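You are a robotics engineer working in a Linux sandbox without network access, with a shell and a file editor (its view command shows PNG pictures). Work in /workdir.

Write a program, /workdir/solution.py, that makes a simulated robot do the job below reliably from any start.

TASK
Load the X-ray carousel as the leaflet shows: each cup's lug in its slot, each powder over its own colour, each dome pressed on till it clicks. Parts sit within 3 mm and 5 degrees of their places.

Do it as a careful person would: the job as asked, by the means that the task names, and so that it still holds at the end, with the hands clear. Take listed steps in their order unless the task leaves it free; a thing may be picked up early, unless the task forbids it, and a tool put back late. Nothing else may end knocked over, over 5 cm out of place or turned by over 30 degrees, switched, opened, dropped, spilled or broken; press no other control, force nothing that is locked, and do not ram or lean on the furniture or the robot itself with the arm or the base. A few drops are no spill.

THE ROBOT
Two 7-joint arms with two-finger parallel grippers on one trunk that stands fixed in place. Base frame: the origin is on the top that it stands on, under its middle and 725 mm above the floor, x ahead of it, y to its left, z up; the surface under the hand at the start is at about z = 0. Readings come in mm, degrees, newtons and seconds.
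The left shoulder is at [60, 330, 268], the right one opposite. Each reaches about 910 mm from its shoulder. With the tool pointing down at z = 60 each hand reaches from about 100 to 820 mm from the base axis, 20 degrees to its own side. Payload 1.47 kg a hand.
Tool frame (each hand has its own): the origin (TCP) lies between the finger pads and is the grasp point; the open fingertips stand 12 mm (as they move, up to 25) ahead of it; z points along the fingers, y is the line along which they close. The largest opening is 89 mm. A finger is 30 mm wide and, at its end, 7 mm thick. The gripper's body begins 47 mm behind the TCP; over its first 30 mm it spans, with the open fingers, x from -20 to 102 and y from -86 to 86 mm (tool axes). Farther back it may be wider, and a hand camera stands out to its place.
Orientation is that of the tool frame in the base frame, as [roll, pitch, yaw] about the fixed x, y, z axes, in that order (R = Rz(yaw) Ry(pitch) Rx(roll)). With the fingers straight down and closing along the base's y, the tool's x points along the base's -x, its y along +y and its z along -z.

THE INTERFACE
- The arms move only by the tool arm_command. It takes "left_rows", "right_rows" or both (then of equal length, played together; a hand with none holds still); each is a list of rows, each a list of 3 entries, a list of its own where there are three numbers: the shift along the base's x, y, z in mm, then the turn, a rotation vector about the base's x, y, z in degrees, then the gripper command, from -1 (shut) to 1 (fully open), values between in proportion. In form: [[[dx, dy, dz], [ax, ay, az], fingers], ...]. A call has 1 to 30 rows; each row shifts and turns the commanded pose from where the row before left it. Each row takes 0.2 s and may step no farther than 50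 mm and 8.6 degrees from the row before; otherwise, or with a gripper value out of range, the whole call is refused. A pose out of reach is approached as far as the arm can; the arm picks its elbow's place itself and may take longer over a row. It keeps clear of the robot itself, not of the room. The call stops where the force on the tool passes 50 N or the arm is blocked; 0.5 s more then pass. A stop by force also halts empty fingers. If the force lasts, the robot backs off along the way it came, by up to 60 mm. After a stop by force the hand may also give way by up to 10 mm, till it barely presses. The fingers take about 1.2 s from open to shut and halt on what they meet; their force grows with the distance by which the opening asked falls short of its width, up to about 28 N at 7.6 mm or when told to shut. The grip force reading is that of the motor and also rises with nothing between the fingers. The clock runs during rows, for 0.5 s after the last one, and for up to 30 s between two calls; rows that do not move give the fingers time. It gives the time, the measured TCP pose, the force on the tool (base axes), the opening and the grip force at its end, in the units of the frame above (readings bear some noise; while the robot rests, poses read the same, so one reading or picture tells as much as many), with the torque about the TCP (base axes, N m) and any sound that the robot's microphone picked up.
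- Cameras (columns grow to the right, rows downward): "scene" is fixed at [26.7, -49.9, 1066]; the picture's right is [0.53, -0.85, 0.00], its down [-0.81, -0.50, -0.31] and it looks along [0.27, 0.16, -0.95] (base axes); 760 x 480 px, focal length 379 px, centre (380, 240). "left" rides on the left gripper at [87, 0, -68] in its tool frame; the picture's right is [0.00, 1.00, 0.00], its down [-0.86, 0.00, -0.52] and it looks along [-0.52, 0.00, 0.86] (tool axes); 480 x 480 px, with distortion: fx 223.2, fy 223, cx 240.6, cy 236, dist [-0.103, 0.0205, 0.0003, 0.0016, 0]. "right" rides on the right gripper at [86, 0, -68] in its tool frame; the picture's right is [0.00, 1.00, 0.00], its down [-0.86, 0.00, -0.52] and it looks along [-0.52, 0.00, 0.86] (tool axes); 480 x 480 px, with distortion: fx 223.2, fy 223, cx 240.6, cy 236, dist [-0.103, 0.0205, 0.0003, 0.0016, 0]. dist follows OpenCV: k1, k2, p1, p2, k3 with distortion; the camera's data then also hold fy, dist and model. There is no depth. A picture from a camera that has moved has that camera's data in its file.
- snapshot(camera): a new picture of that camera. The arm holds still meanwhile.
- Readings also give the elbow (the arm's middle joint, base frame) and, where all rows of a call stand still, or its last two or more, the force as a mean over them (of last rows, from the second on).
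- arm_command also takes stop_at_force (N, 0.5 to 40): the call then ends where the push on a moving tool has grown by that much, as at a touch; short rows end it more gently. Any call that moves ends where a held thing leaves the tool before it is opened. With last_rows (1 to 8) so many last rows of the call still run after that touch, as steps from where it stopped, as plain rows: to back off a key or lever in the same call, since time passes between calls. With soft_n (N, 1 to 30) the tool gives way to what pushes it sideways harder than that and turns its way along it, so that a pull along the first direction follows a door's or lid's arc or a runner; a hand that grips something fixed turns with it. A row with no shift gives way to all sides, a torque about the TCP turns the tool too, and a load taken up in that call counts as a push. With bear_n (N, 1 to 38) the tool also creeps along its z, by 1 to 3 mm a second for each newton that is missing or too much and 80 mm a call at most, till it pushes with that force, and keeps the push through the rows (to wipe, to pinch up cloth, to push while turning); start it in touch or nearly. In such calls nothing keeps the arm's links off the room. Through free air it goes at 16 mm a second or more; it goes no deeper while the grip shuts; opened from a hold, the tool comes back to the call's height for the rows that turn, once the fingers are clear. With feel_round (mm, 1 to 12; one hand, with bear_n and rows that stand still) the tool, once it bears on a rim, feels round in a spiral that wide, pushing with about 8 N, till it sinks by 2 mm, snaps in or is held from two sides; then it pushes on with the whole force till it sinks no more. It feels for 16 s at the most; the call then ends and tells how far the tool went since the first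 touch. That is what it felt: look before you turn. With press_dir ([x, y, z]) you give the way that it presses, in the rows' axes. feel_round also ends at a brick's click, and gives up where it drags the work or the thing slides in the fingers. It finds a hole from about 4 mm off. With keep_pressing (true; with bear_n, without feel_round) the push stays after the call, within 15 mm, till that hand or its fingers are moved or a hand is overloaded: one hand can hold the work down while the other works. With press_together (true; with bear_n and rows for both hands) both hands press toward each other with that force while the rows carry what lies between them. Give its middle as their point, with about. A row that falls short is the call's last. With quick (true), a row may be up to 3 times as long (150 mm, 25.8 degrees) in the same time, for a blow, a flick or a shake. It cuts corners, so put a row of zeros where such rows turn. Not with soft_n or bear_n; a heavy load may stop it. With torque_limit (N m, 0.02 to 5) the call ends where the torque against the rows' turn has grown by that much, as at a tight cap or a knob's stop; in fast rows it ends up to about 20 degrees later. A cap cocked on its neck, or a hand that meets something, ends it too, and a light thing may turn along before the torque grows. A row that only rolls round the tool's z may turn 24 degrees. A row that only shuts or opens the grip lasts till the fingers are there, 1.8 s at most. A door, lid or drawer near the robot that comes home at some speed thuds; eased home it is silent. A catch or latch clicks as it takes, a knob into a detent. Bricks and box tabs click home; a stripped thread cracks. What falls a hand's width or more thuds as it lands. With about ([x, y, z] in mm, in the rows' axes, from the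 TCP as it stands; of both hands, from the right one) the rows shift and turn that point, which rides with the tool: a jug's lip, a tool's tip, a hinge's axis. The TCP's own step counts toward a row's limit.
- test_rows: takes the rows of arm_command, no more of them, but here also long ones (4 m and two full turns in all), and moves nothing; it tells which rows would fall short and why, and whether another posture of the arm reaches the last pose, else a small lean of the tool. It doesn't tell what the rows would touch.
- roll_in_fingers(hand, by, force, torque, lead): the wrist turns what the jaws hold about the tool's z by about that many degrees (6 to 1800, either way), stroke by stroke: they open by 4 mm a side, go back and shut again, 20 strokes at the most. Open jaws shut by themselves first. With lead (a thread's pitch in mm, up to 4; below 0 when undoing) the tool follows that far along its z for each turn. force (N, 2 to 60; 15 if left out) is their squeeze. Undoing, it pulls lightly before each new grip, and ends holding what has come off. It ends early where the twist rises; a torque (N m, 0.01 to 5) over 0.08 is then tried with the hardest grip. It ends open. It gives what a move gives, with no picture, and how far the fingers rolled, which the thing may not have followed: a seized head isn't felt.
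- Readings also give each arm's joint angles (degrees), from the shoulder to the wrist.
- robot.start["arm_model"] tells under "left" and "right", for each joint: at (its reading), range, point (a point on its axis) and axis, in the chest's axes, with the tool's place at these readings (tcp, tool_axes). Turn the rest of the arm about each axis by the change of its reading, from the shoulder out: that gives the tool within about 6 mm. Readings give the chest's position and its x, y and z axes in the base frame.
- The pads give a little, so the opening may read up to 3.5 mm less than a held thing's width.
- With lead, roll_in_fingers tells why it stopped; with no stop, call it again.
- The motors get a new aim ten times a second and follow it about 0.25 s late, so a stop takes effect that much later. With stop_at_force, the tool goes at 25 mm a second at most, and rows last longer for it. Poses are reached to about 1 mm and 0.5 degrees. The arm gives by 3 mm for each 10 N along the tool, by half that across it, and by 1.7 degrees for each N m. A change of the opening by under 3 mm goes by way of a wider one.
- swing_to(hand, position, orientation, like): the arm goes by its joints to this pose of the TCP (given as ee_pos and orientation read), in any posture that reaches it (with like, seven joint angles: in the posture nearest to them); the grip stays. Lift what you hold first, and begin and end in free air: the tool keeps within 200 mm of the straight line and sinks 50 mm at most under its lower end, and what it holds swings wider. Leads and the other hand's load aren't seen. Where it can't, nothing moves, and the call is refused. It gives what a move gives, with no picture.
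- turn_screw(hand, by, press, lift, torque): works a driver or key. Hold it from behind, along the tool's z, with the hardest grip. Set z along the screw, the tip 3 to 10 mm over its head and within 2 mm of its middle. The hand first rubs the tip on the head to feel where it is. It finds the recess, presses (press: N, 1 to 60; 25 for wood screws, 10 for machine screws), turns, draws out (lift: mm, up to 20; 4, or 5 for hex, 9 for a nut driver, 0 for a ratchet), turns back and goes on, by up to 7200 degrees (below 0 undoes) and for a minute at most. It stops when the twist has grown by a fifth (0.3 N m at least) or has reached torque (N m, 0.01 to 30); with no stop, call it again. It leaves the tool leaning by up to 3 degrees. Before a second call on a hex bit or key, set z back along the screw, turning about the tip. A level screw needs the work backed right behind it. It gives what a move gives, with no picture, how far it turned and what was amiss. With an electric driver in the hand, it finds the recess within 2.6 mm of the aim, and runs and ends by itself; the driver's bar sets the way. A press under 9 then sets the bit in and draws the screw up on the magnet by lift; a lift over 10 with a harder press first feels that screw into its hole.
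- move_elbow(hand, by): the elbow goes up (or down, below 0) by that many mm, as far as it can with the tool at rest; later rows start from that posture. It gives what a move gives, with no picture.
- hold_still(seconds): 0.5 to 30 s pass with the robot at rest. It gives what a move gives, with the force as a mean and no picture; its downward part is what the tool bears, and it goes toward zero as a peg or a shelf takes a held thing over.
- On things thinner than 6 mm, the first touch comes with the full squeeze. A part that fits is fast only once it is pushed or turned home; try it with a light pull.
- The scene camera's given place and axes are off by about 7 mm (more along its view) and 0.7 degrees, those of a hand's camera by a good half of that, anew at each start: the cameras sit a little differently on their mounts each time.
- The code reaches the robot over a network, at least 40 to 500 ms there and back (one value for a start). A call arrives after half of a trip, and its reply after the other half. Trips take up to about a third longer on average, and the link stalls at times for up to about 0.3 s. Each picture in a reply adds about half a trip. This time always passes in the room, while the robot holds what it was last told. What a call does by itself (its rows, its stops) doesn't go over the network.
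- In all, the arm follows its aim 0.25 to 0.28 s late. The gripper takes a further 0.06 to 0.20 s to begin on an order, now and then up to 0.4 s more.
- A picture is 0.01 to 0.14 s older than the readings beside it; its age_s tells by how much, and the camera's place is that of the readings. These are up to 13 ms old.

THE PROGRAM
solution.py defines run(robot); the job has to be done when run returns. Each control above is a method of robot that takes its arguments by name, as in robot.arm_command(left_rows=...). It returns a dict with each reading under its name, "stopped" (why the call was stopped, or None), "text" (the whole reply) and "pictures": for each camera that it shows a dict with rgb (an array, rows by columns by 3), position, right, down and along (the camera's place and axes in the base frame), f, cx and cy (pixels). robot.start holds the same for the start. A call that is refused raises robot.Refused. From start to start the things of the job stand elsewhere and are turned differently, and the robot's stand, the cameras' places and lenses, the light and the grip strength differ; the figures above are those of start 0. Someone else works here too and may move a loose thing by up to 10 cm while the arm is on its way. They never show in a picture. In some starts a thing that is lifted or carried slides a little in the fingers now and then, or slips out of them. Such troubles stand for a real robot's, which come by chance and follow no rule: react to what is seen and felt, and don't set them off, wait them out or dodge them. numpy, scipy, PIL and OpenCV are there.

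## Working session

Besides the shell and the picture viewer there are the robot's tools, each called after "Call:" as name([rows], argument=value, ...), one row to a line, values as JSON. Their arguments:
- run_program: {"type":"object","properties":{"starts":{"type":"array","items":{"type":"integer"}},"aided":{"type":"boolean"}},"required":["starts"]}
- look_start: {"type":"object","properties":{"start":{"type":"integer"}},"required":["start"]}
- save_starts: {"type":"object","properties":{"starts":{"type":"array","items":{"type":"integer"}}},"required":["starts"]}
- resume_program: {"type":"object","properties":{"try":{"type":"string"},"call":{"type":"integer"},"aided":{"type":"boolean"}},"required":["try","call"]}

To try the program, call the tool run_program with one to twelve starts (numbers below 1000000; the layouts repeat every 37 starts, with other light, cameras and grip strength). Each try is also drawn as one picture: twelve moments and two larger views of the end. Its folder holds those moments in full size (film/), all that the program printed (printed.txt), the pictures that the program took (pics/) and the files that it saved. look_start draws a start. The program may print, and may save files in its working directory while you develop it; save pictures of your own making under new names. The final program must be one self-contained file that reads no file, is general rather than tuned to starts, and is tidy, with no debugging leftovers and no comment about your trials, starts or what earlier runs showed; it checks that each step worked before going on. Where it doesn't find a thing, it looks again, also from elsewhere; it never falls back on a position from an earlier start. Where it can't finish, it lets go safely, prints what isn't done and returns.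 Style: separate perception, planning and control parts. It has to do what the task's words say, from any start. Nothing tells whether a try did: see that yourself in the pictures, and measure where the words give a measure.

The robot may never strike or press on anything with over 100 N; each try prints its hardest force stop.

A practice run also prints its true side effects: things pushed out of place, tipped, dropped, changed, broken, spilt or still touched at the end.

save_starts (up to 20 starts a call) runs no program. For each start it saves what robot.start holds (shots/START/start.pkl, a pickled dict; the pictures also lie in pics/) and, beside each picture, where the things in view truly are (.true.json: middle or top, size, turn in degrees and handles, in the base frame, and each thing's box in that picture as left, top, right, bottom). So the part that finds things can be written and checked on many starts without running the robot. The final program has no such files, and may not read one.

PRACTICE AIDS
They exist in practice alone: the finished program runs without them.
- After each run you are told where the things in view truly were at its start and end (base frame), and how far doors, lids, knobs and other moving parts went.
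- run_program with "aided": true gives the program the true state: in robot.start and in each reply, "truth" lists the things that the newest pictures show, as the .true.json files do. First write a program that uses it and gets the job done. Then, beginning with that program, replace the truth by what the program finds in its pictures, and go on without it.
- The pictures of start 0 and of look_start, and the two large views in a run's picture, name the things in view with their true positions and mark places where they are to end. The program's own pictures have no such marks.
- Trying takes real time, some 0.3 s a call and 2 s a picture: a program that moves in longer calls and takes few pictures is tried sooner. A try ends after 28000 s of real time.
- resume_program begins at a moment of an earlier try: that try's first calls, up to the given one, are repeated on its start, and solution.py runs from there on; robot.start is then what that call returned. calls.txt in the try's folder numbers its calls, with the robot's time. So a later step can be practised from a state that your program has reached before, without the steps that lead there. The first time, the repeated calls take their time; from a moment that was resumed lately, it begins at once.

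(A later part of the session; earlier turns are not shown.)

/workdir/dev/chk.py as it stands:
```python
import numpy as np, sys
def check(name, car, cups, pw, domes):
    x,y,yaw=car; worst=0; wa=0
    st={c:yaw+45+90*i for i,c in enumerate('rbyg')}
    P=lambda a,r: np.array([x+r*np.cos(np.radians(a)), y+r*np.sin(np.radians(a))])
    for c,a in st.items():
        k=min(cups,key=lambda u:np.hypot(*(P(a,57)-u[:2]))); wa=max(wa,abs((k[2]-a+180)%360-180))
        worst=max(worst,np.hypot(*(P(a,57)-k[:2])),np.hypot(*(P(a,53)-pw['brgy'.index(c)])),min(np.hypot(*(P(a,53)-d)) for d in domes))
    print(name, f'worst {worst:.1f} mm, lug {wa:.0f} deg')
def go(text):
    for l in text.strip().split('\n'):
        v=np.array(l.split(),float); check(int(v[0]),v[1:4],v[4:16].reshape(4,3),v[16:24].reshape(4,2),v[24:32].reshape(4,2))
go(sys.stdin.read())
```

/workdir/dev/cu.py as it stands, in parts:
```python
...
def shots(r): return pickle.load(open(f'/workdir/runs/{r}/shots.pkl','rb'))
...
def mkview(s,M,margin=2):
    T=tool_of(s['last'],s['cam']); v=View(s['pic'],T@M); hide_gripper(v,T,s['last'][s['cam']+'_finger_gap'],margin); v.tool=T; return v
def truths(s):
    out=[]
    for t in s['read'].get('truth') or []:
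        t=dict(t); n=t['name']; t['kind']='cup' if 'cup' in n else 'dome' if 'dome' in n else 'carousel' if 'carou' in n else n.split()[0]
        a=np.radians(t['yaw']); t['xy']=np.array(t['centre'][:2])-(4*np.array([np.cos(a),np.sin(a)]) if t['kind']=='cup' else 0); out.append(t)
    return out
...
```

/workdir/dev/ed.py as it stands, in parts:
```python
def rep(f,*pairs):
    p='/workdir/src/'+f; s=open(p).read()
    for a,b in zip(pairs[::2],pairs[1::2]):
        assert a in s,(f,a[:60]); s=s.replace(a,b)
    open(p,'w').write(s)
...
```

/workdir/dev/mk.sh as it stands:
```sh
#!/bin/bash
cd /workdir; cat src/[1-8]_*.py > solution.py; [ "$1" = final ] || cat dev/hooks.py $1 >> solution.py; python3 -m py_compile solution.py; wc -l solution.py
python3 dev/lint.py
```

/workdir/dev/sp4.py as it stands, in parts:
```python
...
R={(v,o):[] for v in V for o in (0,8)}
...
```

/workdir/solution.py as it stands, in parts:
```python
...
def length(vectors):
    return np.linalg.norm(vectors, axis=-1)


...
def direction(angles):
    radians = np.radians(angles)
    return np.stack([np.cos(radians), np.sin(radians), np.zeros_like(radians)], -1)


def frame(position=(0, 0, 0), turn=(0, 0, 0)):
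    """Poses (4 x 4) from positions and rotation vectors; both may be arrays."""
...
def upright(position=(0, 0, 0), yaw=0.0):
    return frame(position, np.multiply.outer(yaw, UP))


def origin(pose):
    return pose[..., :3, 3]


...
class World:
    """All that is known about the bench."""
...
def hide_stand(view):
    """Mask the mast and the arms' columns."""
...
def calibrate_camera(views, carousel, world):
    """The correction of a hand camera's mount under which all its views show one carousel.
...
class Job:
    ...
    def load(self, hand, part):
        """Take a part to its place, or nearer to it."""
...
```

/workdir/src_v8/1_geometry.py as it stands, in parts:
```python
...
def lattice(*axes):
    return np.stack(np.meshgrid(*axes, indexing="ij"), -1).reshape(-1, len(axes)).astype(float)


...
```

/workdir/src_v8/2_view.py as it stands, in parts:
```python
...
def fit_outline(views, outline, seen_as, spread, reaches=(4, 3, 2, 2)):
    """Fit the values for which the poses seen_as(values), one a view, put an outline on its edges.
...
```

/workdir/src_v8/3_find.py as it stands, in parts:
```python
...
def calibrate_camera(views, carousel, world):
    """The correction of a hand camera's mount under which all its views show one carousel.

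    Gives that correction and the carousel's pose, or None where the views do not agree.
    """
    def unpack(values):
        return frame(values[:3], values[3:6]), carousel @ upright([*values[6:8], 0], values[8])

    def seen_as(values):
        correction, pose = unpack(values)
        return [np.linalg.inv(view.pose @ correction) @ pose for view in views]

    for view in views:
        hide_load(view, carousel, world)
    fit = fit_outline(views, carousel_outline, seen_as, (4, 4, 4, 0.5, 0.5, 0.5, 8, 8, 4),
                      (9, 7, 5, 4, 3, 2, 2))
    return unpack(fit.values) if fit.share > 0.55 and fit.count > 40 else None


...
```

```bash
cd /workdir && grep -E "SETBACK|FALLEN|seek_lost|TEST|LYING|calibrate ->" runs/058_start484/log.txt | cut -c1-200; cat dev/k19.py | head -20; grep -n "def mkview" -A14 dev/*.py | head -40; grep -n "def fit_outline" -A45 src/2_view.py; sed -n 50,92p src/3_find.py
```

```text
SETBACK in calibrate the views of the carousel do not agree
  calibrate -> [ 81.2   0.2 -59.6] [198.3 -98.5   0. ] yaw -47.6 tilt 0.0
  calibrate -> [ 81.2   0.2 -59.6] [198.3 -98.5   0. ] yaw -47.6 tilt 0.0
seek_lost right
  calibrate -> [ 81.2   0.2 -59.6] [198.3 -98.5   0. ] yaw -47.6 tilt 0.0
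FALLEN 3 red [ 117.3 -400.6    7. ] yaw -6.0 tilt 0.0 0 True [([118.0, -400.0, 7.0], 0)]
  calibrate -> [ 81.2   0.2 -59.6] [198.3 -98.5   0. ] yaw -47.6 tilt 0.0
  calibrate -> [ 81.2   0.2 -59.6] [198.3 -98.5   0. ] yaw -47.6 tilt 0.0
from cu import *
A=[d for d in pickle.load(open('held.pkl','rb')) if d['tilt']<2 and d['tag']!='rest']
def ev(sh,verbose=False):
    D=[d for d in A if d['shape']==sh.name]; rng=np.random.default_rng(0); E={'pick':[],'seat':[],'chain':[]}; last=None
    for d in D:
        v=d.setdefault('v',None) or mkview(d['s'],d['s']['mount']); d['v']=v; part=Part(sh,d['true'],d['kind'] if sh is POWDER else '')
        way=unit(v.tool[:3,0]*[1,1,0]) if d['tag']=='pick' else -UP
        df=lambda P,Q:[np.nan]*2 if P is None else [(origin(P)-origin(Q))@way,wrap(yaw_of(P)-yaw_of(Q))]
        P=S.measure_held(v,part,frame(way*rng.uniform(-4,4))@d['true']@upright(yaw=rng.uniform(-4,4)*(sh is CUP)),way,(-10,10))
        E[d['tag']].append(df(P,d['true'])+[heading(eye_in(d['true'],v))])
        if d['tag']=='pick': last=P is not None and (d['run'],d['i'],np.linalg.inv(v.tool)@P,np.linalg.inv(v.tool)@d['true'])
        elif last and last[:2]==(d['run'],d['i']-1) and length(origin(v.tool@last[3])-origin(d['true']))<1.6:
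            P=S.measure_held(v,part,v.tool@last[2],way,(-10,10)); E['chain'].append(df(P,v.tool@last[2])+[heading(eye_in(d['true'],v))])
    for k,e in E.items():
        e=np.array(e); e=e[(abs(e[:,2])<70)|(sh is not CUP)]; a=e[:,2]; e=e[:,:2]; print(sh.name,k,len(e),'none',np.isnan(e[:,0]).sum(),'med',np.nanmedian(e,0),'sd',np.nanstd(e,0),'out',(abs(e)>[1.2 if k=='chain' else 2,2]).sum(0))
        if sh is CUP: print('   by angle',[(lo,round(float(np.nanmean(e[(a>=lo)&(a<lo+20),1])),1),int(((a>=lo)&(a<lo+20)).sum())) for lo in range(-65,60,20) if ((a>=lo)&(a<lo+20)).any()])
if __name__=='__main__': ev(POWDER); ev(CUP)
dev/cu.py:4:def mkview(s,M,margin=2):
dev/cu.py-5-    T=tool_of(s['last'],s['cam']); v=View(s['pic'],T@M); hide_gripper(v,T,s['last'][s['cam']+'_finger_gap'],margin); v.tool=T; return v
dev/cu.py-6-def truths(s):
dev/cu.py-7-    out=[]
dev/cu.py-8-    for t in s['read'].get('truth') or []:
dev/cu.py-9-        t=dict(t); n=t['name']; t['kind']='cup' if 'cup' in n else 'dome' if 'dome' in n else 'carousel' if 'carou' in n else n.split()[0]
dev/cu.py-10-        a=np.radians(t['yaw']); t['xy']=np.array(t['centre'][:2])-(4*np.array([np.cos(a),np.sin(a)]) if t['kind']=='cup' else 0); out.append(t)
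dev/cu.py-11-    return out
dev/cu.py-12-def calib(S,idx):
dev/cu.py-13-    M=mount0(S[idx[0]]); vs=[mkview(S[i],M,6) for i in idx]; w=World(); c=find_carousel(vs[0],w); r=calibrate_camera(vs,c,w); return M@r[0],r[1],r[0]
340:def fit_outline(views, outline, seen_as, spread, reaches=(4, 3, 2, 2)):
341-    """Fit the values for which the poses seen_as(values), one a view, put an outline on its edges.
342-
343-    The values start at zero, and spread tells how far from zero each may well be.
344-    """
345-    def errors(values):
346-        return [((view.pixels(apply(pose, points)) - pixels) * normals).sum(1)
347-                for view, pose, (points, pixels, normals, _) in zip(views, seen_as(values), matches)]
348-
349-    values, prior = np.zeros(len(spread)), np.diag(np.asarray(spread, float) ** -2)
350-    for reach in reaches:
351-        matches = [match_edges(view, outline(origin(np.linalg.inv(pose))), pose, reach)
352-                   for view, pose in zip(views, seen_as(values))]
353-        error = np.concatenate(errors(values))
354-        slopes = np.array([np.concatenate(errors(values + 0.01 * axis)) - error
355-                           for axis in np.eye(len(values))]) / 0.01
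356-        step = np.zeros(len(values))
357-        for width in reach * np.array([1, 0.5, 0.25, 0.25]):
358-            weighted = slopes / (1 + ((error + step @ slopes) / width) ** 2)
359-            step = -np.linalg.solve(weighted @ slopes.T + prior, weighted @ error + prior @ values)
360-        values = values + step
361-    counts = np.array([(np.abs(error) < 0.9).sum() for error in errors(values)])
362-    return Fit(values, (counts / np.maximum([match[3] for match in matches], 1)).min(), counts.min())
363-
364-
365-def fit_pose(view, outline, pose, spread, reaches=(4, 3, 2, 2)):
366-    """Refine a pose; spread is given for shifts along and turns about its own axes, 0 for none."""
367-    free = np.flatnonzero(spread)
368-
369-    def moved(values):
370-        return pose @ frame(*(values @ np.eye(6)[free]).reshape(2, 3))
371-
372-    to_camera = np.linalg.inv(view.pose)
373-    fit = fit_outline([view], outline, lambda values: [to_camera @ moved(values)],
374-                      np.take(spread, free), reaches)
375-    return moved(fit.values), fit
376-
377-
def find_leaflet(views):
    """The pose of the leaflet, which faces the robot, or None."""
    _, pose = best_leaflet(views, upright([480, 0, 0], -90), np.arange(-66, 67, 6), 520, 260, 13)
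    score, pose = best_leaflet(views, pose, np.arange(-5, 5.1, 1.25), 24, 24, 4)
    return pose if score > 0.15 else None


# ---- The carousel -----------------------------------------------------------------------

def spot_carousel(view):
    """A rough pose of the carousel from its four coloured rings, or None."""
    step = 2.5
    xs, ys = np.arange(-150, 850, step), np.arange(-800, 800, step)
    ground = lattice(xs, ys, [RING_TOP]).reshape(len(xs), len(ys), 3)
    pixels = view.project(ground)
    clear = read(view.bench, pixels)
    radius = length(lattice(*[np.arange(-17, 18) * step] * 2)).reshape(35, 35)
    band = (np.abs(radius - (RING_INNER + RING_OUTER) / 2) < 3).astype(np.float32)
    beside = (np.abs(radius - 39) < 3).astype(np.float32)
    kernel = band / band.sum() - beside / beside.sum()
    pad = int(RING_CIRCLE / step) + 2
    rings = {colour: np.pad(np.sqrt(np.clip(cv2.filter2D(
        read(view.colour_map(colour), pixels) * clear, -1, kernel), 0, 1)), pad) for colour in STATIONS}
    best = (1.5, None)
    for yaw in np.arange(0, 360, 3.0):
        score = 0
        for colour, angle in STATIONS.items():
            i, j, _ = pad + np.round(RING_CIRCLE * direction(yaw + angle) / step).astype(int)
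            score = score + rings[colour][i:i + len(xs), j:j + len(ys)]
        if score.max() > best[0]:
            best = score.max(), upright(ground.reshape(-1, 3)[score.argmax()] * [1, 1, 0], yaw)
    return best[1]


def hide_load(view, carousel, world):
    """Mask what stands over the carousel's rings."""
    view.hide(apply(carousel, cylinder(KNOB_RADIUS + 1, RING_TOP, KNOB_TOP)))
    for colour, count in world.loaded.items():
        for shape in STACK[:count]:
            body = cylinder(shape.radius, max(shape.seat, RING_TOP), shape.seat + shape.wall)
            crown = circle(0.8 * shape.radius, shape.seat + shape.height)
            view.hide(apply(carousel @ station_frame(colour), np.vstack([body, crown])))
```

```bash
cd /workdir && dev/mk.sh final >/dev/null; head -3 dev/cu.py; grep -n "def mount0\|def tool_of" -A4 dev/ld.py; cd dev && cat > cal.py <<'EOF'
from cu import *
import glob, solution as SOL
def collect():
    out=[]
    for f in sorted(glob.glob('/workdir/runs/0[3-5]*/shots.pkl')):
        try: R=pickle.load(open(f,'rb'))
        except Exception: continue
        idx=[i for i,s in enumerate(R) if 'calibrate' in s.get('tag',[]) and 'inspect' in s['tag']]
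        while len(idx)>=3:
            if idx[2]-idx[0]==2:
                T=[R[i] for i in idx[:3]]; idx=idx[3:]
                if sum(T[0]['loaded'].values())>0 or hash(f)%4==0: out.append((f.split('/')[3],T))
            else: idx=idx[1:]
    pickle.dump(out,open('cals.pkl','wb')); print(len(out))
if __name__=='__main__': collect()
EOF
python3 cal.py
cat > cal2.py <<'EOF'
from cu import *
import solution as SOL
C=pickle.load(open('cals.pkl','rb')); fo=SOL.fit_outline; last=[]
def spy(*a,**k): r=fo(*a,**k); last.append(r); return r
SOL.fit_outline=spy
rows=[]
for name,T in C:
    w=SOL.World(); w.loaded=T[2]['loaded']; w.carousel=T[2]['carousel']; vs=[mkview(s,s['mount'],6) for s in T]
    for v in vs: SOL.hide_stand(v)
    tr=[[t for t in truths(s) if t['kind']=='carousel'] for s in T]
    if not (tr[0] and tr[2]) or np.hypot(*(tr[0][0]['xy']-tr[2][0]['xy']))>2: continue
    r=SOL.calibrate_camera(vs,w.carousel,w); f=last[-1]; P=w.carousel@upright([*f.values[6:8],0],f.values[8])
    rows.append((f.share,f.count,sum(w.loaded.values()),np.hypot(*(P[:2,3]-tr[2][0]['xy'])),name))
rows.sort()
for r in rows[:14]: print('%.2f n%d load %d err %.1f %s'%r)
A=np.array([r[:4] for r in rows])
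for lo,hi in ((0,0),(1,4),(5,8),(9,12)):
    m=(A[:,2]>=lo)&(A[:,2]<=hi); print(lo,hi,m.sum(),np.percentile(A[m,0],[0,10,50]).round(2).tolist(),np.percentile(A[m,1],[0,10,50]),np.percentile(A[m,3],[50,100]))
EOF
python3 cal2.py
```

```text
from ld import *
def shots(r): return pickle.load(open(f'/workdir/runs/{r}/shots.pkl','rb'))
def mount0(s): return np.linalg.inv(tool_of(s['last'],s['cam']))@camera_pose(s['pic'])
10:def tool_of(d,h):
11-    T=frame(d[h+'_ee_pos']); T[:3,:3]=Rotation.from_euler('xyz',d[h+'_orientation'],degrees=True).as_matrix(); return T
12-def start_views(d):
13-    out={}
14-    for c,p in d['pictures'].items():
102
0.16 n33 load 7 err 6.3 057_start484
0.23 n47 load 7 err 2.9 058_start484
0.64 n115 load 11 err 0.3 035_start358
0.65 n117 load 10 err 0.2 044_start421
0.67 n120 load 10 err 0.3 052_start458
0.67 n130 load 7 err 0.3 044_start425
0.70 n159 load 6 err 0.6 045_start429
0.71 n107 load 10 err 0.3 048_start441
0.72 n160 load 7 err 0.1 052_start463
0.72 n153 load 6 err 0.2 032_start313
0.72 n148 load 10 err 0.3 052_start455
0.72 n139 load 6 err 0.2 044_start427
0.73 n165 load 10 err 0.3 042_start384
0.74 n142 load 10 err 0.4 048_start445
0 0 27 [0.76, 0.83, 0.86] [231.  240.2 257. ] [0.41 0.67]
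1 4 32 [0.75, 0.77, 0.8] [156.  168.2 211.5] [0.47 0.82]
5 8 27 [0.16, 0.69, 0.78] [ 33. 133. 152.] [0.49 6.27]
9 12 12 [0.64, 0.65, 0.74] [107.  115.2 127.5] [0.28 0.51]
```

```bash
cd /workdir/dev && cat > cal3.py <<'EOF'
from cu import *
import solution as SOL, time, sys
C=pickle.load(open('cals.pkl','rb')); rng=np.random.default_rng(1); res=[]; corr=[]
for name,T in C:
    w=SOL.World(); w.loaded=T[2]['loaded']; load=sum(w.loaded.values())
    def views(M):
        vs=[mkview(s,M,6) for s in T]
        for v in vs: SOL.hide_stand(v)
        return vs
    tr=[[t for t in truths(s) if t['kind']=='carousel'] for s in T]
    if not (tr[0] and tr[2]) or np.hypot(*(tr[0][0]['xy']-tr[2][0]['xy']))>2: continue
    t0=time.time(); r=SOL.calibrate_camera(views(T[0]['mount']),T[2]['carousel'],w)
    if r is None: print('none',name); continue
    M=T[0]['mount']@r[0]; corr.append(origin(r[0]))
    if load<5 and rng.random()<.7: continue
    for k in range(3):
        M1=M@frame(rng.normal(0,4,3),rng.normal(0,.4,3)); c=r[1]@upright([*rng.normal(0,4,2),0],rng.normal(0,1.5))
        t0=time.time(); q=SOL.calibrate_camera(views(M1),c,w)
        res.append((load,np.nan if q is None else length(origin(M1@q[0])-origin(M)),time.time()-t0))
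A=np.array(res); print('mount sd',np.std(corr,0),'max',np.abs(corr).max(0))
for lo,hi in ((0,4),(5,12)):
    m=(A[:,0]>=lo)&(A[:,0]<=hi); print(lo,hi,m.sum(),'none',np.isnan(A[m,1]).sum(),'err',np.nanpercentile(A[m,1],[50,95,100]),'time',A[m,2].mean().round(2),A[m,2].max().round(2))
EOF
python3 cal3.py
```

```text
none 057_start484
none 058_start484
mount sd [2.47 2.6  4.98] max [ 7.54  7.12 11.87]
0 4 42 none 3 err [0.65 1.54 2.2 ] time 0.08 0.09
5 12 111 none 20 err [0.76 1.8  2.37] time 0.09 0.11
```

```bash
cd /workdir/dev && cat > x.py <<'EOF'
from ed import *
rep('3_find.py',
"""or None where the views do not agree.
""","""or None where the views do not agree from any first guess.
""",
"""    def seen_as(values):
        correction, pose = unpack(values)
""",
"""    def seen_as(guess, values):
        correction, pose = unpack(guess + values)
""",
"""    fit = fit_outline(views, carousel_outline, seen_as, (4, 4, 4, 0.5, 0.5, 0.5, 8, 8, 4),
                      (9, 7, 5, 4, 3, 2, 2))
    return unpack(fit.values) if fit.share > 0.55 and fit.count > 40 else None
""",
"""    shifts = lattice(*[[-5, 0, 5]] * 5) @ np.eye(9)[[0, 1, 2, 6, 7]]
    for guess in sorted(shifts[length(shifts) < 8], key=length):
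        fit = fit_outline(views, carousel_outline, partial(seen_as, guess), (4, 4, 4, 0.5, 0.5, 0.5, 8, 8, 4),
                          (9, 7, 5, 4, 3, 2, 2))
        if fit.share > 0.55 and fit.count > 40:
            return unpack(guess + fit.values)
    return None
""")
EOF
python3 x.py; cd ..; dev/mk.sh final; cd dev; python3 cal3.py
```

```text
2222 solution.py
long lines: []
mount sd [2.44 2.57 5.05] max [ 7.54  7.12 11.87]
0 4 42 none 0 err [0.66 1.48 2.2 ] time 0.1 0.63
5 12 117 none 0 err [0.77 1.79 2.37] time 0.18 2.95
```

```bash
cd /workdir/dev && cat > cal4.py <<'EOF'
from cu import *
import solution as SOL, time
C=pickle.load(open('cals.pkl','rb')); rng=np.random.default_rng(2); out={}
for name,T in C[::4]:
    w=SOL.World(); w.loaded=T[2]['loaded']
    def views(M,d=0,k=1):
        vs=[mkview(s,M,6) for s in T]
        for i,v in enumerate(vs):
            SOL.hide_stand(v)
            if i<k: v.pose=frame(d)@v.pose
        return vs
    r=SOL.calibrate_camera(views(T[0]['mount']),T[2]['carousel'],w)
    if r is None: print('none',name,[[t['xy'].tolist() for t in truths(s) if t['kind']=='carousel'] for s in T]); continue
    for d in (8,15,30):
        t0=time.time(); q=SOL.calibrate_camera(views(T[0]['mount'],d*direction(rng.uniform(0,360)),rng.integers(1,3)),T[2]['carousel'],w)
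        out.setdefault(d,[]).append((q is not None,time.time()-t0))
for d,v in out.items(): print(d,'accepted',sum(a for a,_ in v),'of',len(v),'time',max(t for _,t in v))
EOF
timeout 560 python3 cal4.py
```

```text
8 accepted 0 of 26 time 3.4007790088653564
15 accepted 0 of 26 time 3.3746302127838135
30 accepted 0 of 26 time 3.340343475341797
```

```bash
cd /workdir && dev/mk.sh final && rm -rf src_v9 && cp -r src src_v9 && cp solution.py dev/final_v9.py && md5sum solution.py
```

```text
2222 solution.py
long lines: []
2e6dbf19e592a62412f3e70fe4f4b124  solution.py
```

Call:
run_program(starts=[489,490,491,492,493,494,495,496,497,498,499,500])

```text
start 489: the program ran to its end; ended at 499 s after 308 calls; force stops 0; side effects: none; picture: runs/059_start489/film.png
truly, at the start (base frame, mm): sample carousel middle [384.0, -230.0, 19.0], turned 178.0 degrees; sample cup middle [137.0, -130.0, 11.0], turned 44.0 degrees; blue powder sample middle [338.0, -61.0, 7.0], turned 1.0 degrees; sample cup middle [353.0, 176.0, 11.0], turned -65.0 degrees; red powder sample middle [156.0, -476.0, 7.0], turned 83.0 degrees; sample cup middle [357.0, 309.0, 11.0], turned 160.0 degrees; green powder sample middle [199.0, -243.0, 7.0], turned 100.0 degrees; sample cup middle [102.0, 58.0, 11.0], turned -84.0 degrees; yellow powder sample middle [461.0, -368.0, 7.0], turned 8.0 degrees; sample dome middle [408.0, -56.0, 12.0], turned -151.0 degrees; sample dome middle [140.0, 169.0, 12.0], turned 92.0 degrees; sample dome middle [324.0, -404.0, 12.0], turned -144.0 degrees; sample dome middle [438.0, -507.0, 12.0], turned -69.0 degrees; leaflet middle [600.0, -115.0, 133.0], turned -88.0 degrees
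truly, at the end (base frame, mm): sample carousel middle [384.0, -230.0, 19.0], turned 178.0 degrees; sample cup middle [422.0, -271.0, 23.0], turned -47.0 degrees; blue powder sample middle [420.0, -269.0, 36.0], turned 5.0 degrees; sample cup middle [426.0, -191.0, 23.0], turned 43.0 degrees; red powder sample middle [345.0, -266.0, 36.0], turned 85.0 degrees; sample cup middle [345.0, -188.0, 23.0], turned 134.0 degrees; green powder sample middle [348.0, -191.0, 36.0], turned 103.0 degrees; sample cup middle [342.0, -268.0, 23.0], turned -137.0 degrees; yellow powder sample middle [424.0, -194.0, 36.0], turned 12.0 degrees; sample dome middle [423.0, -194.0, 40.0], turned -148.0 degrees; sample dome middle [348.0, -191.0, 40.0], turned 114.0 degrees; sample dome middle [345.0, -266.0, 40.0], turned -141.0 degrees; sample dome middle [420.0, -269.0, 40.0], turned -65.0 degrees
Setback: stopped in row 1 (right hand): the held thing left the tool.
Setback: stopped in row 6 (right hand): the held thing left the tool.
The carousel is loaded.

start 490: the program ran to its end; ended at 444 s after 288 calls; force stops 0; side effects: none; picture: runs/059_start490/film.png
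truly, at the start (base frame, mm): sample carousel middle [285.0, -201.0, 19.0], turned 130.0 degrees; sample cup middle [436.0, -108.0, 11.0], turned 122.0 degrees; blue powder sample middle [450.0, -250.0, 7.0], turned 90.0 degrees; sample cup middle [270.0, 44.0, 11.0], turned -39.0 degrees; red powder sample middle [715.0, -493.0, 7.0], turned 7.0 degrees; green powder sample middle [584.0, -487.0, 7.0], turned 76.0 degrees; sample cup middle [208.0, -63.0, 11.0], turned -76.0 degrees; yellow powder sample middle [449.0, -548.0, 7.0], turned -52.0 degrees; sample dome middle [154.0, 121.0, 12.0], turned -52.0 degrees; sample dome middle [103.0, 217.0, 12.0], turned 159.0 degrees; sample dome middle [331.0, -403.0, 12.0], turned 161.0 degrees; sample dome middle [518.0, -340.0, 12.0], turned -122.0 degrees; leaflet middle [616.0, -27.0, 133.0], turned -46.0 degrees
truly, at the end (base frame, mm): sample carousel middle [285.0, -201.0, 19.0], turned 130.0 degrees; sample cup middle [289.0, -144.0, 23.0], turned 86.0 degrees; blue powder sample middle [281.0, -253.0, 36.0], turned 85.0 degrees; sample cup middle [341.0, -206.0, 23.0], turned -5.0 degrees; red powder sample middle [232.0, -197.0, 36.0], turned 2.0 degrees; sample cup middle [228.0, -196.0, 23.0], turned 175.0 degrees; green powder sample middle [289.0, -148.0, 36.0], turned 81.0 degrees; sample cup middle [280.0, -257.0, 23.0], turned -95.0 degrees; yellow powder sample middle [337.0, -206.0, 36.0], turned -57.0 degrees; sample dome middle [289.0, -148.0, 40.0], turned -47.0 degrees; sample dome middle [231.0, -197.0, 40.0], turned -146.0 degrees; sample dome middle [281.0, -253.0, 40.0], turned 166.0 degrees; sample dome middle [337.0, -206.0, 40.0], turned -126.0 degrees; box of nitrile gloves middle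 [297.0, 410.0, 33.0], turned -41.0 degrees; leaflet middle [616.0, -27.0, 133.0], turned -46.0 degrees
Setback: a cup is not where it was seen.
Setback: a cup is not where it was seen.
The carousel is loaded.

start 491: the program ran to its end; ended at 404 s after 245 calls; force stops 0; side effects: none; picture: runs/059_start491/film.png
truly, at the start (base frame, mm): sample carousel middle [276.0, 217.0, 19.0], turned -112.0 degrees; sample cup middle [135.0, 422.0, 11.0], turned -83.0 degrees; blue powder sample middle [284.0, -55.0, 7.0], turned 35.0 degrees; sample cup middle [246.0, 411.0, 11.0], turned 110.0 degrees; red powder sample middle [353.0, 10.0, 7.0], turned -94.0 degrees; sample cup middle [421.0, 662.0, 11.0], turned 93.0 degrees; green powder sample middle [101.0, 118.0, 7.0], turned 35.0 degrees; sample cup middle [404.0, 391.0, 11.0], turned 179.0 degrees; yellow powder sample middle [480.0, -103.0, 7.0], turned 93.0 degrees; sample dome middle [235.0, 722.0, 12.0], turned 63.0 degrees; sample dome middle [239.0, 516.0, 12.0], turned 90.0 degrees; sample dome middle [317.0, -189.0, 12.0], turned 5.0 degrees; sample dome middle [205.0, -125.0, 12.0], turned 67.0 degrees; leaflet middle [623.0, 229.0, 133.0], turned -73.0 degrees
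truly, at the end (base frame, mm): sample carousel middle [276.0, 217.0, 19.0], turned -112.0 degrees; sample cup middle [299.0, 165.0, 23.0], turned -67.0 degrees; blue powder sample middle [324.0, 238.0, 36.0], turned 39.0 degrees; sample cup middle [254.0, 268.0, 23.0], turned 115.0 degrees; red powder sample middle [297.0, 168.0, 36.0], turned -91.0 degrees; sample cup middle [328.0, 239.0, 23.0], turned 24.0 degrees; green powder sample middle [228.0, 195.0, 36.0], turned 38.0 degrees; sample cup middle [224.0, 194.0, 23.0], turned -158.0 degrees; yellow powder sample middle [255.0, 265.0, 36.0], turned 96.0 degrees; sample dome middle [228.0, 195.0, 40.0], turned 36.0 degrees; sample dome middle [324.0, 237.0, 40.0], turned 93.0 degrees; sample dome middle [297.0, 169.0, 40.0], turned 7.0 degrees; sample dome middle [256.0, 265.0, 40.0], turned 30.0 degrees
The carousel is loaded.

start 492: the program ran to its end; ended at 680 s after 382 calls; force stops 0; side effects: none; picture: runs/059_start492/film.png
truly, at the start (base frame, mm): sample carousel middle [232.0, 122.0, 19.0], turned 4.0 degrees; sample cup middle [69.0, 213.0, 11.0], turned -175.0 degrees; blue powder sample middle [372.0, 157.0, 7.0], turned 70.0 degrees; sample cup middle [339.0, 360.0, 11.0], turned 84.0 degrees; red powder sample middle [371.0, 75.0, 7.0], turned 147.0 degrees; sample cup middle [244.0, 328.0, 11.0], turned -132.0 degrees; green powder sample middle [203.0, -162.0, 7.0], turned 81.0 degrees; sample cup middle [101.0, 545.0, 11.0], turned -147.0 degrees; yellow powder sample middle [194.0, -79.0, 7.0], turned 129.0 degrees; sample dome middle [430.0, 478.0, 12.0], turned -173.0 degrees; sample dome middle [351.0, 627.0, 12.0], turned 104.0 degrees; sample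 dome middle [147.0, -239.0, 12.0], turned -127.0 degrees; sample dome middle [323.0, -296.0, 12.0], turned -130.0 degrees; leaflet middle [573.0, 53.0, 133.0], turned -99.0 degrees
truly, at the end (base frame, mm): sample carousel middle [233.0, 124.0, 19.0], turned 2.0 degrees; sample cup middle [191.0, 162.0, 23.0], turned 137.0 degrees; blue powder sample middle [194.0, 160.0, 36.0], turned 87.0 degrees; sample cup middle [271.0, 166.0, 23.0], turned 48.0 degrees; red powder sample middle [269.0, 163.0, 36.0], turned 154.0 degrees; sample cup middle [194.0, 82.0, 23.0], turned -131.0 degrees; green powder sample middle [272.0, 88.0, 36.0], turned 90.0 degrees; sample cup middle [274.0, 85.0, 23.0], turned -43.0 degrees; yellow powder sample middle [197.0, 85.0, 36.0], turned 136.0 degrees; sample dome middle [269.0, 163.0, 40.0], turned 175.0 degrees; sample dome middle [272.0, 88.0, 40.0], turned 102.0 degrees; sample dome middle [194.0, 159.0, 40.0], turned -170.0 degrees; sample dome middle [197.0, 84.0, 40.0], turned -103.0 degrees
Setback: the cup slipped.
Setback: stopped in row 5 (left hand): the held thing left the tool.
Setback: a cup is not where it was seen.
Setback: stopped in row 5 (left hand): the held thing left the tool.
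Setback: a cup is not where it was seen.
The carousel is loaded.

start 493: the program ran to its end; ended at 513 s after 292 calls; force stops 0; side effects: none; picture: runs/059_start493/film.png
truly, at the start (base frame, mm): sample carousel middle [389.0, -179.0, 19.0], turned -53.0 degrees; sample cup middle [325.0, 67.0, 11.0], turned 107.0 degrees; blue powder sample middle [594.0, -431.0, 7.0], turned 11.0 degrees; sample cup middle [215.0, -67.0, 11.0], turned -159.0 degrees; red powder sample middle [571.0, -286.0, 7.0], turned 105.0 degrees; sample cup middle [260.0, -360.0, 11.0], turned -103.0 degrees; green powder sample middle [242.0, -441.0, 7.0], turned -161.0 degrees; sample cup middle [53.0, 178.0, 11.0], turned 57.0 degrees; yellow powder sample middle [416.0, -428.0, 7.0], turned 63.0 degrees; sample dome middle [173.0, -179.0, 12.0], turned -130.0 degrees; sample dome middle [108.0, -48.0, 12.0], turned -19.0 degrees; sample dome middle [460.0, -329.0, 12.0], turned -148.0 degrees; sample dome middle [625.0, -600.0, 12.0], turned -178.0 degrees; leaflet middle [631.0, -21.0, 133.0], turned -43.0 degrees
truly, at the end (base frame, mm): sample carousel middle [389.0, -179.0, 19.0], turned -53.0 degrees; sample cup middle [397.0, -122.0, 23.0], turned 82.0 degrees; blue powder sample middle [396.0, -126.0, 36.0], turned 13.0 degrees; sample cup middle [333.0, -171.0, 23.0], turned 173.0 degrees; red powder sample middle [442.0, -187.0, 36.0], turned 106.0 degrees; sample cup middle [381.0, -235.0, 23.0], turned -97.0 degrees; green powder sample middle [381.0, -231.0, 36.0], turned -168.0 degrees; sample cup middle [446.0, -187.0, 23.0], turned -9.0 degrees; yellow powder sample middle [337.0, -171.0, 36.0], turned 54.0 degrees; sample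 dome middle [336.0, -171.0, 40.0], turned -138.0 degrees; sample dome middle [396.0, -126.0, 40.0], turned -37.0 degrees; sample dome middle [442.0, -186.0, 40.0], turned -147.0 degrees; sample dome middle [381.0, -231.0, 40.0], turned -166.0 degrees; box of nitrile gloves middle [297.0, 410.0, 33.0], turned -41.0 degrees; leaflet middle [631.0, -21.0, 133.0], turned -43.0 degrees
Setback: the right hand did not get hold of the cup.
Setback: stopped in row 5 (right hand): the held thing left the tool.
Setback: a yellow powder is not where it was seen.
The carousel is loaded.

start 494: the program ran to its end; ended at 437 s after 237 calls; force stops 0; side effects: none; picture: runs/059_start494/film.png
truly, at the start (base frame, mm): sample carousel middle [234.0, 124.0, 19.0], turned 76.0 degrees; sample cup middle [247.0, 407.0, 11.0], turned -91.0 degrees; blue powder sample middle [318.0, 266.0, 7.0], turned -116.0 degrees; sample cup middle [417.0, 788.0, 11.0], turned 177.0 degrees; red powder sample middle [484.0, 86.0, 7.0], turned 5.0 degrees; sample cup middle [435.0, 650.0, 11.0], turned 91.0 degrees; green powder sample middle [426.0, 104.0, 7.0], turned -102.0 degrees; sample cup middle [352.0, 574.0, 11.0], turned -30.0 degrees; yellow powder sample middle [316.0, -24.0, 7.0], turned 8.0 degrees; sample dome middle [100.0, 559.0, 12.0], turned 92.0 degrees; sample dome middle [330.0, 485.0, 12.0], turned -93.0 degrees; sample dome middle [149.0, -42.0, 12.0], turned 110.0 degrees; sample dome middle [228.0, -107.0, 12.0], turned 118.0 degrees; leaflet middle [629.0, 319.0, 133.0], turned -86.0 degrees
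truly, at the end (base frame, mm): sample carousel middle [234.0, 124.0, 19.0], turned 76.0 degrees; sample cup middle [264.0, 75.0, 23.0], turned -60.0 degrees; blue powder sample middle [189.0, 96.0, 36.0], turned -125.0 degrees; sample cup middle [206.0, 172.0, 23.0], turned 121.0 degrees; red powder sample middle [207.0, 169.0, 36.0], turned -4.0 degrees; sample cup middle [282.0, 153.0, 23.0], turned 30.0 degrees; green powder sample middle [279.0, 151.0, 36.0], turned -111.0 degrees; sample cup middle [186.0, 95.0, 23.0], turned -149.0 degrees; yellow powder sample middle [262.0, 78.0, 36.0], turned -2.0 degrees; sample dome middle [207.0, 169.0, 40.0], turned 73.0 degrees; sample dome middle [279.0, 151.0, 40.0], turned -102.0 degrees; sample dome middle [262.0, 78.0, 40.0], turned 110.0 degrees; sample dome middle [189.0, 96.0, 40.0], turned 138.0 degrees
The carousel is loaded.

start 495: the program ran to its end; ended at 473 s after 269 calls; force stops 0; side effects: none; picture: runs/059_start495/film.png
truly, at the start (base frame, mm): sample carousel middle [239.0, 121.0, 19.0], turned -129.0 degrees; sample cup middle [439.0, 342.0, 11.0], turned 143.0 degrees; blue powder sample middle [410.0, 111.0, 7.0], turned -143.0 degrees; sample cup middle [348.0, 350.0, 11.0], turned -36.0 degrees; red powder sample middle [153.0, -50.0, 7.0], turned 24.0 degrees; sample cup middle [240.0, 298.0, 11.0], turned 117.0 degrees; green powder sample middle [317.0, -69.0, 7.0], turned 1.0 degrees; sample cup middle [403.0, 502.0, 11.0], turned 170.0 degrees; yellow powder sample middle [467.0, -183.0, 7.0], turned -176.0 degrees; sample dome middle [192.0, 530.0, 12.0], turned 47.0 degrees; sample dome middle [306.0, 502.0, 12.0], turned 64.0 degrees; sample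 dome middle [294.0, -322.0, 12.0], turned 167.0 degrees; sample dome middle [83.0, -214.0, 12.0], turned 151.0 degrees; leaflet middle [605.0, 185.0, 133.0], turned -89.0 degrees
truly, at the end (base frame, mm): sample carousel middle [239.0, 122.0, 19.0], turned -130.0 degrees; sample cup middle [234.0, 179.0, 23.0], turned 95.0 degrees; blue powder sample middle [292.0, 126.0, 36.0], turned -139.0 degrees; sample cup middle [296.0, 126.0, 23.0], turned 5.0 degrees; red powder sample middle [244.0, 70.0, 36.0], turned 28.0 degrees; sample cup middle [183.0, 118.0, 23.0], turned -175.0 degrees; green powder sample middle [187.0, 118.0, 36.0], turned 6.0 degrees; sample cup middle [244.0, 65.0, 23.0], turned -85.0 degrees; yellow powder sample middle [234.0, 175.0, 36.0], turned -171.0 degrees; sample dome middle [235.0, 175.0, 40.0], turned 32.0 degrees; sample dome middle [292.0, 126.0, 40.0], turned 59.0 degrees; sample dome middle [244.0, 69.0, 40.0], turned -149.0 degrees; sample dome middle [187.0, 118.0, 40.0], turned 75.0 degrees
The carousel is loaded.

start 496: the program ran to its end; ended at 461 s after 242 calls; force stops 0; side effects: none; picture: runs/059_start496/film.png
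truly, at the start (base frame, mm): sample carousel middle [315.0, 200.0, 19.0], turned -90.0 degrees; sample cup middle [443.0, 564.0, 11.0], turned 107.0 degrees; blue powder sample middle [443.0, 375.0, 7.0], turned -16.0 degrees; sample cup middle [298.0, 370.0, 11.0], turned 88.0 degrees; red powder sample middle [367.0, 37.0, 7.0], turned -38.0 degrees; sample cup middle [453.0, 220.0, 11.0], turned 5.0 degrees; green powder sample middle [355.0, -56.0, 7.0], turned -151.0 degrees; sample cup middle [412.0, 449.0, 11.0], turned -102.0 degrees; yellow powder sample middle [91.0, -150.0, 7.0], turned 32.0 degrees; sample dome middle [170.0, 475.0, 12.0], turned -37.0 degrees; sample dome middle [316.0, 572.0, 12.0], turned 10.0 degrees; sample dome middle [186.0, 3.0, 12.0], turned -127.0 degrees; sample dome middle [251.0, -100.0, 12.0], turned -35.0 degrees; leaflet middle [627.0, 188.0, 133.0], turned -101.0 degrees
truly, at the end (base frame, mm): sample carousel middle [315.0, 199.0, 19.0], turned -89.0 degrees; sample cup middle [274.0, 239.0, 23.0], turned 136.0 degrees; blue powder sample middle [351.0, 237.0, 36.0], turned -29.0 degrees; sample cup middle [354.0, 239.0, 23.0], turned 46.0 degrees; red powder sample middle [353.0, 162.0, 36.0], turned -43.0 degrees; sample cup middle [356.0, 160.0, 23.0], turned -44.0 degrees; green powder sample middle [278.0, 161.0, 36.0], turned -156.0 degrees; sample cup middle [274.0, 158.0, 23.0], turned -134.0 degrees; yellow powder sample middle [276.0, 237.0, 36.0], turned 38.0 degrees; sample dome middle [276.0, 237.0, 40.0], turned -61.0 degrees; sample dome middle [351.0, 236.0, 40.0], turned 25.0 degrees; sample dome middle [277.0, 161.0, 40.0], turned -132.0 degrees; sample dome middle [353.0, 162.0, 40.0],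 turned -29.0 degrees
Setback: the left hand did not get hold of the cup.
The carousel is loaded.

start 497: the program ran to its end; ended at 458 s after 282 calls; force stops 0; side effects: none; picture: runs/059_start497/film.png
truly, at the start (base frame, mm): sample carousel middle [293.0, 131.0, 19.0], turned -135.0 degrees; sample cup middle [378.0, 263.0, 11.0], turned 130.0 degrees; blue powder sample middle [320.0, -14.0, 7.0], turned 50.0 degrees; sample cup middle [371.0, 403.0, 11.0], turned -27.0 degrees; red powder sample middle [136.0, 46.0, 7.0], turned -42.0 degrees; sample cup middle [162.0, 289.0, 11.0], turned -125.0 degrees; sample cup middle [414.0, 200.0, 11.0], turned -40.0 degrees; yellow powder sample middle [3.0, -171.0, 7.0], turned -36.0 degrees; sample dome middle [616.0, 438.0, 12.0], turned 128.0 degrees; sample dome middle [553.0, 351.0, 12.0], turned 171.0 degrees; sample dome middle [215.0, -29.0, 12.0], turned -124.0 degrees; sample dome middle [74.0, -56.0, 12.0], turned -163.0 degrees; leaflet middle [549.0, 7.0, 133.0], turned -133.0 degrees
truly, at the end (base frame, mm): sample carousel middle [293.0, 131.0, 19.0], turned -136.0 degrees; sample cup middle [294.0, 188.0, 23.0], turned 90.0 degrees; blue powder sample middle [346.0, 131.0, 36.0], turned 70.0 degrees; sample cup middle [293.0, 75.0, 23.0], turned -90.0 degrees; red powder sample middle [292.0, 79.0, 36.0], turned -42.0 degrees; sample cup middle [237.0, 133.0, 23.0], turned 179.0 degrees; green powder sample middle [241.0, 132.0, 36.0], turned -151.0 degrees; sample cup middle [350.0, 131.0, 23.0], turned 0.0 degrees; yellow powder sample middle [294.0, 184.0, 36.0], turned -36.0 degrees; sample dome middle [294.0, 185.0, 40.0], turned 118.0 degrees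; sample dome middle [346.0, 131.0, 40.0], turned 171.0 degrees; sample dome middle [293.0, 79.0, 40.0], turned -124.0 degrees; sample dome middle [241.0, 133.0, 40.0], turned -163.0 degrees; leaflet middle [549.0, 7.0, 133.0], turned -133.0 degrees
Setback: a cup is not where it was seen.
Setback: a cup is not where it was seen.
The carousel is loaded.

start 498: the program ran to its end; ended at 492 s after 298 calls; force stops 0; side effects: none; picture: runs/059_start498/film.png
truly, at the start (base frame, mm): sample carousel middle [196.0, 66.0, 19.0], turned 149.0 degrees; sample cup middle [141.0, -132.0, 11.0], turned -106.0 degrees; blue powder sample middle [277.0, -248.0, 7.0], turned 175.0 degrees; sample cup middle [198.0, 342.0, 11.0], turned -1.0 degrees; red powder sample middle [178.0, -402.0, 7.0], turned -104.0 degrees; sample cup middle [322.0, 373.0, 11.0], turned -83.0 degrees; green powder sample middle [425.0, -160.0, 7.0], turned -88.0 degrees; sample cup middle [258.0, 260.0, 11.0], turned -180.0 degrees; yellow powder sample middle [323.0, -135.0, 7.0], turned 147.0 degrees; sample dome middle [325.0, 448.0, 12.0], turned -139.0 degrees; sample dome middle [373.0, 278.0, 12.0], turned -142.0 degrees; sample dome middle [-5.0, -213.0, 12.0], turned -158.0 degrees; sample dome middle [382.0, -298.0, 12.0], turned 142.0 degrees; leaflet middle [566.0, 92.0, 133.0], turned -97.0 degrees
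truly, at the end (base frame, mm): sample carousel middle [196.0, 66.0, 19.0], turned 149.0 degrees; sample cup middle [141.0, 52.0, 23.0], turned -166.0 degrees; blue powder sample middle [209.0, 15.0, 36.0], turned -171.0 degrees; sample cup middle [182.0, 121.0, 23.0], turned 104.0 degrees; red powder sample middle [145.0, 53.0, 36.0], turned -71.0 degrees; sample cup middle [251.0, 79.0, 23.0], turned 14.0 degrees; green powder sample middle [182.0, 117.0, 36.0], turned -94.0 degrees; sample cup middle [210.0, 11.0, 23.0], turned -76.0 degrees; yellow powder sample middle [247.0, 79.0, 36.0], turned 133.0 degrees; sample dome middle [182.0, 118.0, 40.0], turned -144.0 degrees; sample dome middle [247.0, 78.0, 40.0], turned -138.0 degrees; sample dome middle [145.0, 53.0, 40.0], turned 165.0 degrees; sample dome middle [209.0, 15.0, 40.0], turned 116.0 degrees
Setback: a cup is not where it was seen.
The carousel is loaded.

start 499: the program ran to its end; ended at 459 s after 286 calls; force stops 0; side effects: none; picture: runs/059_start499/film.png
truly, at the start (base frame, mm): sample carousel middle [382.0, 176.0, 19.0], turned 45.0 degrees; sample cup middle [415.0, 512.0, 11.0], turned 180.0 degrees; blue powder sample middle [339.0, 12.0, 7.0], turned 161.0 degrees; sample cup middle [814.0, 334.0, 11.0], turned -134.0 degrees; red powder sample middle [113.0, -51.0, 7.0], turned -67.0 degrees; sample cup middle [572.0, 265.0, 11.0], turned 142.0 degrees; green powder sample middle [288.0, -144.0, 7.0], turned 97.0 degrees; sample cup middle [471.0, 428.0, 11.0], turned 38.0 degrees; yellow powder sample middle [99.0, 106.0, 7.0], turned -18.0 degrees; sample dome middle [645.0, 365.0, 12.0], turned 106.0 degrees; sample dome middle [795.0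, 498.0, 12.0], turned 63.0 degrees; sample dome middle [19.0, 167.0, 12.0], turned -47.0 degrees; sample dome middle [289.0, 69.0, 12.0], turned -69.0 degrees; leaflet middle [599.0, -4.0, 133.0], turned -129.0 degrees
truly, at the end (base frame, mm): sample carousel middle [382.0, 176.0, 19.0], turned 45.0 degrees; sample cup middle [326.0, 175.0, 23.0], turned -179.0 degrees; blue powder sample middle [330.0, 175.0, 36.0], turned 161.0 degrees; sample cup middle [382.0, 119.0, 23.0], turned -90.0 degrees; red powder sample middle [382.0, 229.0, 36.0], turned -66.0 degrees; sample cup middle [382.0, 233.0, 23.0], turned 91.0 degrees; green powder sample middle [436.0, 176.0, 36.0], turned 107.0 degrees; sample cup middle [439.0, 176.0, 23.0], turned -1.0 degrees; yellow powder sample middle [382.0, 122.0, 36.0], turned -18.0 degrees; sample dome middle [436.0, 176.0, 40.0], turned 105.0 degrees; sample dome middle [382.0, 229.0, 40.0], turned 94.0 degrees; sample dome middle [330.0, 175.0, 40.0], turned -67.0 degrees; sample dome middle [382.0, 123.0, 40.0], turned -58.0 degrees; leaflet middle [599.0, -4.0, 133.0], turned -129.0 degrees
Setback: a cup is not where it was seen.
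Setback: a cup is not where it was seen.
The carousel is loaded.

start 500: the program ran to its end; ended at 561 s after 298 calls; force stops 0; side effects: none; picture: runs/059_start500/film.png
truly, at the start (base frame, mm): sample carousel middle [331.0, 187.0, 19.0], turned -97.0 degrees; sample cup middle [282.0, 518.0, 11.0], turned 117.0 degrees; blue powder sample middle [429.0, 52.0, 7.0], turned -13.0 degrees; sample cup middle [209.0, 545.0, 11.0], turned -103.0 degrees; red powder sample middle [380.0, -274.0, 7.0], turned 13.0 degrees; sample cup middle [172.0, 685.0, 11.0], turned 115.0 degrees; green powder sample middle [291.0, 51.0, 7.0], turned 1.0 degrees; sample cup middle [337.0, 382.0, 11.0], turned 19.0 degrees; yellow powder sample middle [106.0, -89.0, 7.0], turned 30.0 degrees; sample dome middle [161.0, 264.0, 12.0], turned 171.0 degrees; sample dome middle [384.0, 538.0, 12.0], turned -99.0 degrees; sample dome middle [397.0, -39.0, 12.0], turned -105.0 degrees; sample dome middle [434.0, -161.0, 12.0], turned -99.0 degrees; leaflet middle [594.0, 131.0, 133.0], turned -88.0 degrees
truly, at the end (base frame, mm): sample carousel middle [331.0, 187.0, 19.0], turned -97.0 degrees; sample cup middle [296.0, 233.0, 23.0], turned 127.0 degrees; blue powder sample middle [373.0, 219.0, 36.0], turned -5.0 degrees; sample cup middle [285.0, 153.0, 23.0], turned -142.0 degrees; red powder sample middle [364.0, 145.0, 36.0], turned 31.0 degrees; sample cup middle [366.0, 142.0, 23.0], turned -54.0 degrees; green powder sample middle [288.0, 156.0, 36.0], turned -1.0 degrees; sample cup middle [375.0, 222.0, 23.0], turned 37.0 degrees; yellow powder sample middle [298.0, 230.0, 36.0], turned 38.0 degrees; sample dome middle [298.0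, 230.0, 40.0], turned 170.0 degrees; sample dome middle [372.0, 219.0, 40.0], turned -82.0 degrees; sample dome middle [364.0, 145.0, 40.0], turned -108.0 degrees; sample dome middle [288.0, 155.0, 40.0], turned -111.0 degrees
Setback: the left hand did not get hold of the cup.
The carousel is loaded.
```

```bash
cd /workdir && python3 dev/chk.py <<'EOF'
489 384 -230 178 422 -271 -47 426 -191 43 345 -188 134 342 -268 -137 420 -269 345 -266 348 -191 424 -194 423 -194 348 -191 345 -266 420 -269
490 285 -201 130 289 -144 86 341 -206 -5 228 -196 175 280 -257 -95 281 -253 232 -197 289 -148 337 -206 289 -148 231 -197 281 -253 337 -206
491 276 217 -112 299 165 -67 254 268 115 328 239 24 224 194 -158 324 238 297 168 228 195 255 265 228 195 324 237 297 169 256 265
492 233 124 2 191 162 137 271 166 48 194 82 -131 274 85 -43 194 160 269 163 272 88 197 85 269 163 272 88 194 159 197 84
493 389 -179 -53 397 -122 82 333 -171 173 381 -235 -97 446 -187 -9 396 -126 442 -187 381 -231 337 -171 336 -171 396 -126 442 -186 381 -231
494 234 124 76 264 75 -60 206 172 121 282 153 30 186 95 -149 189 96 207 169 279 151 262 78 207 169 279 151 262 78 189 96
495 239 122 -130 234 179 95 296 126 5 183 118 -175 244 65 -85 292 126 244 70 187 118 234 175 235 175 292 126 244 69 187 118
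496 315 199 -89 274 239 136 354 239 46 356 160 -44 274 158 -134 351 237 353 162 278 161 276 237 276 237 351 236 277 161 353 162
497 293 131 -136 294 188 90 293 75 -90 237 133 179 350 131 0 346 131 292 79 241 132 294 184 294 185 346 131 293 79 241 133
498 196 66 149 141 52 -166 182 121 104 251 79 14 210 11 -76 209 15 145 53 182 117 247 79 182 118 247 78 145 53 209 15
499 382 176 45 326 175 -179 382 119 -90 382 233 91 439 176 -1 330 175 382 229 436 176 382 122 436 176 382 229 330 175 382 123
500 331 187 -97 296 233 127 285 153 -142 366 142 -54 375 222 37 373 219 364 145 288 156 298 230 298 230 372 219 364 145 288 155
EOF
```

```text
489 worst 1.2 mm, lug 1 deg
490 worst 1.4 mm, lug 1 deg
491 worst 1.5 mm, lug 2 deg
492 worst 1.2 mm, lug 2 deg
493 worst 0.8 mm, lug 1 deg
494 worst 1.6 mm, lug 1 deg
495 worst 1.2 mm, lug 0 deg
496 worst 1.5 mm, lug 0 deg
497 worst 1.5 mm, lug 1 deg
498 worst 1.3 mm, lug 0 deg
499 worst 1.4 mm, lug 1 deg
500 worst 2.0 mm, lug 2 deg
```

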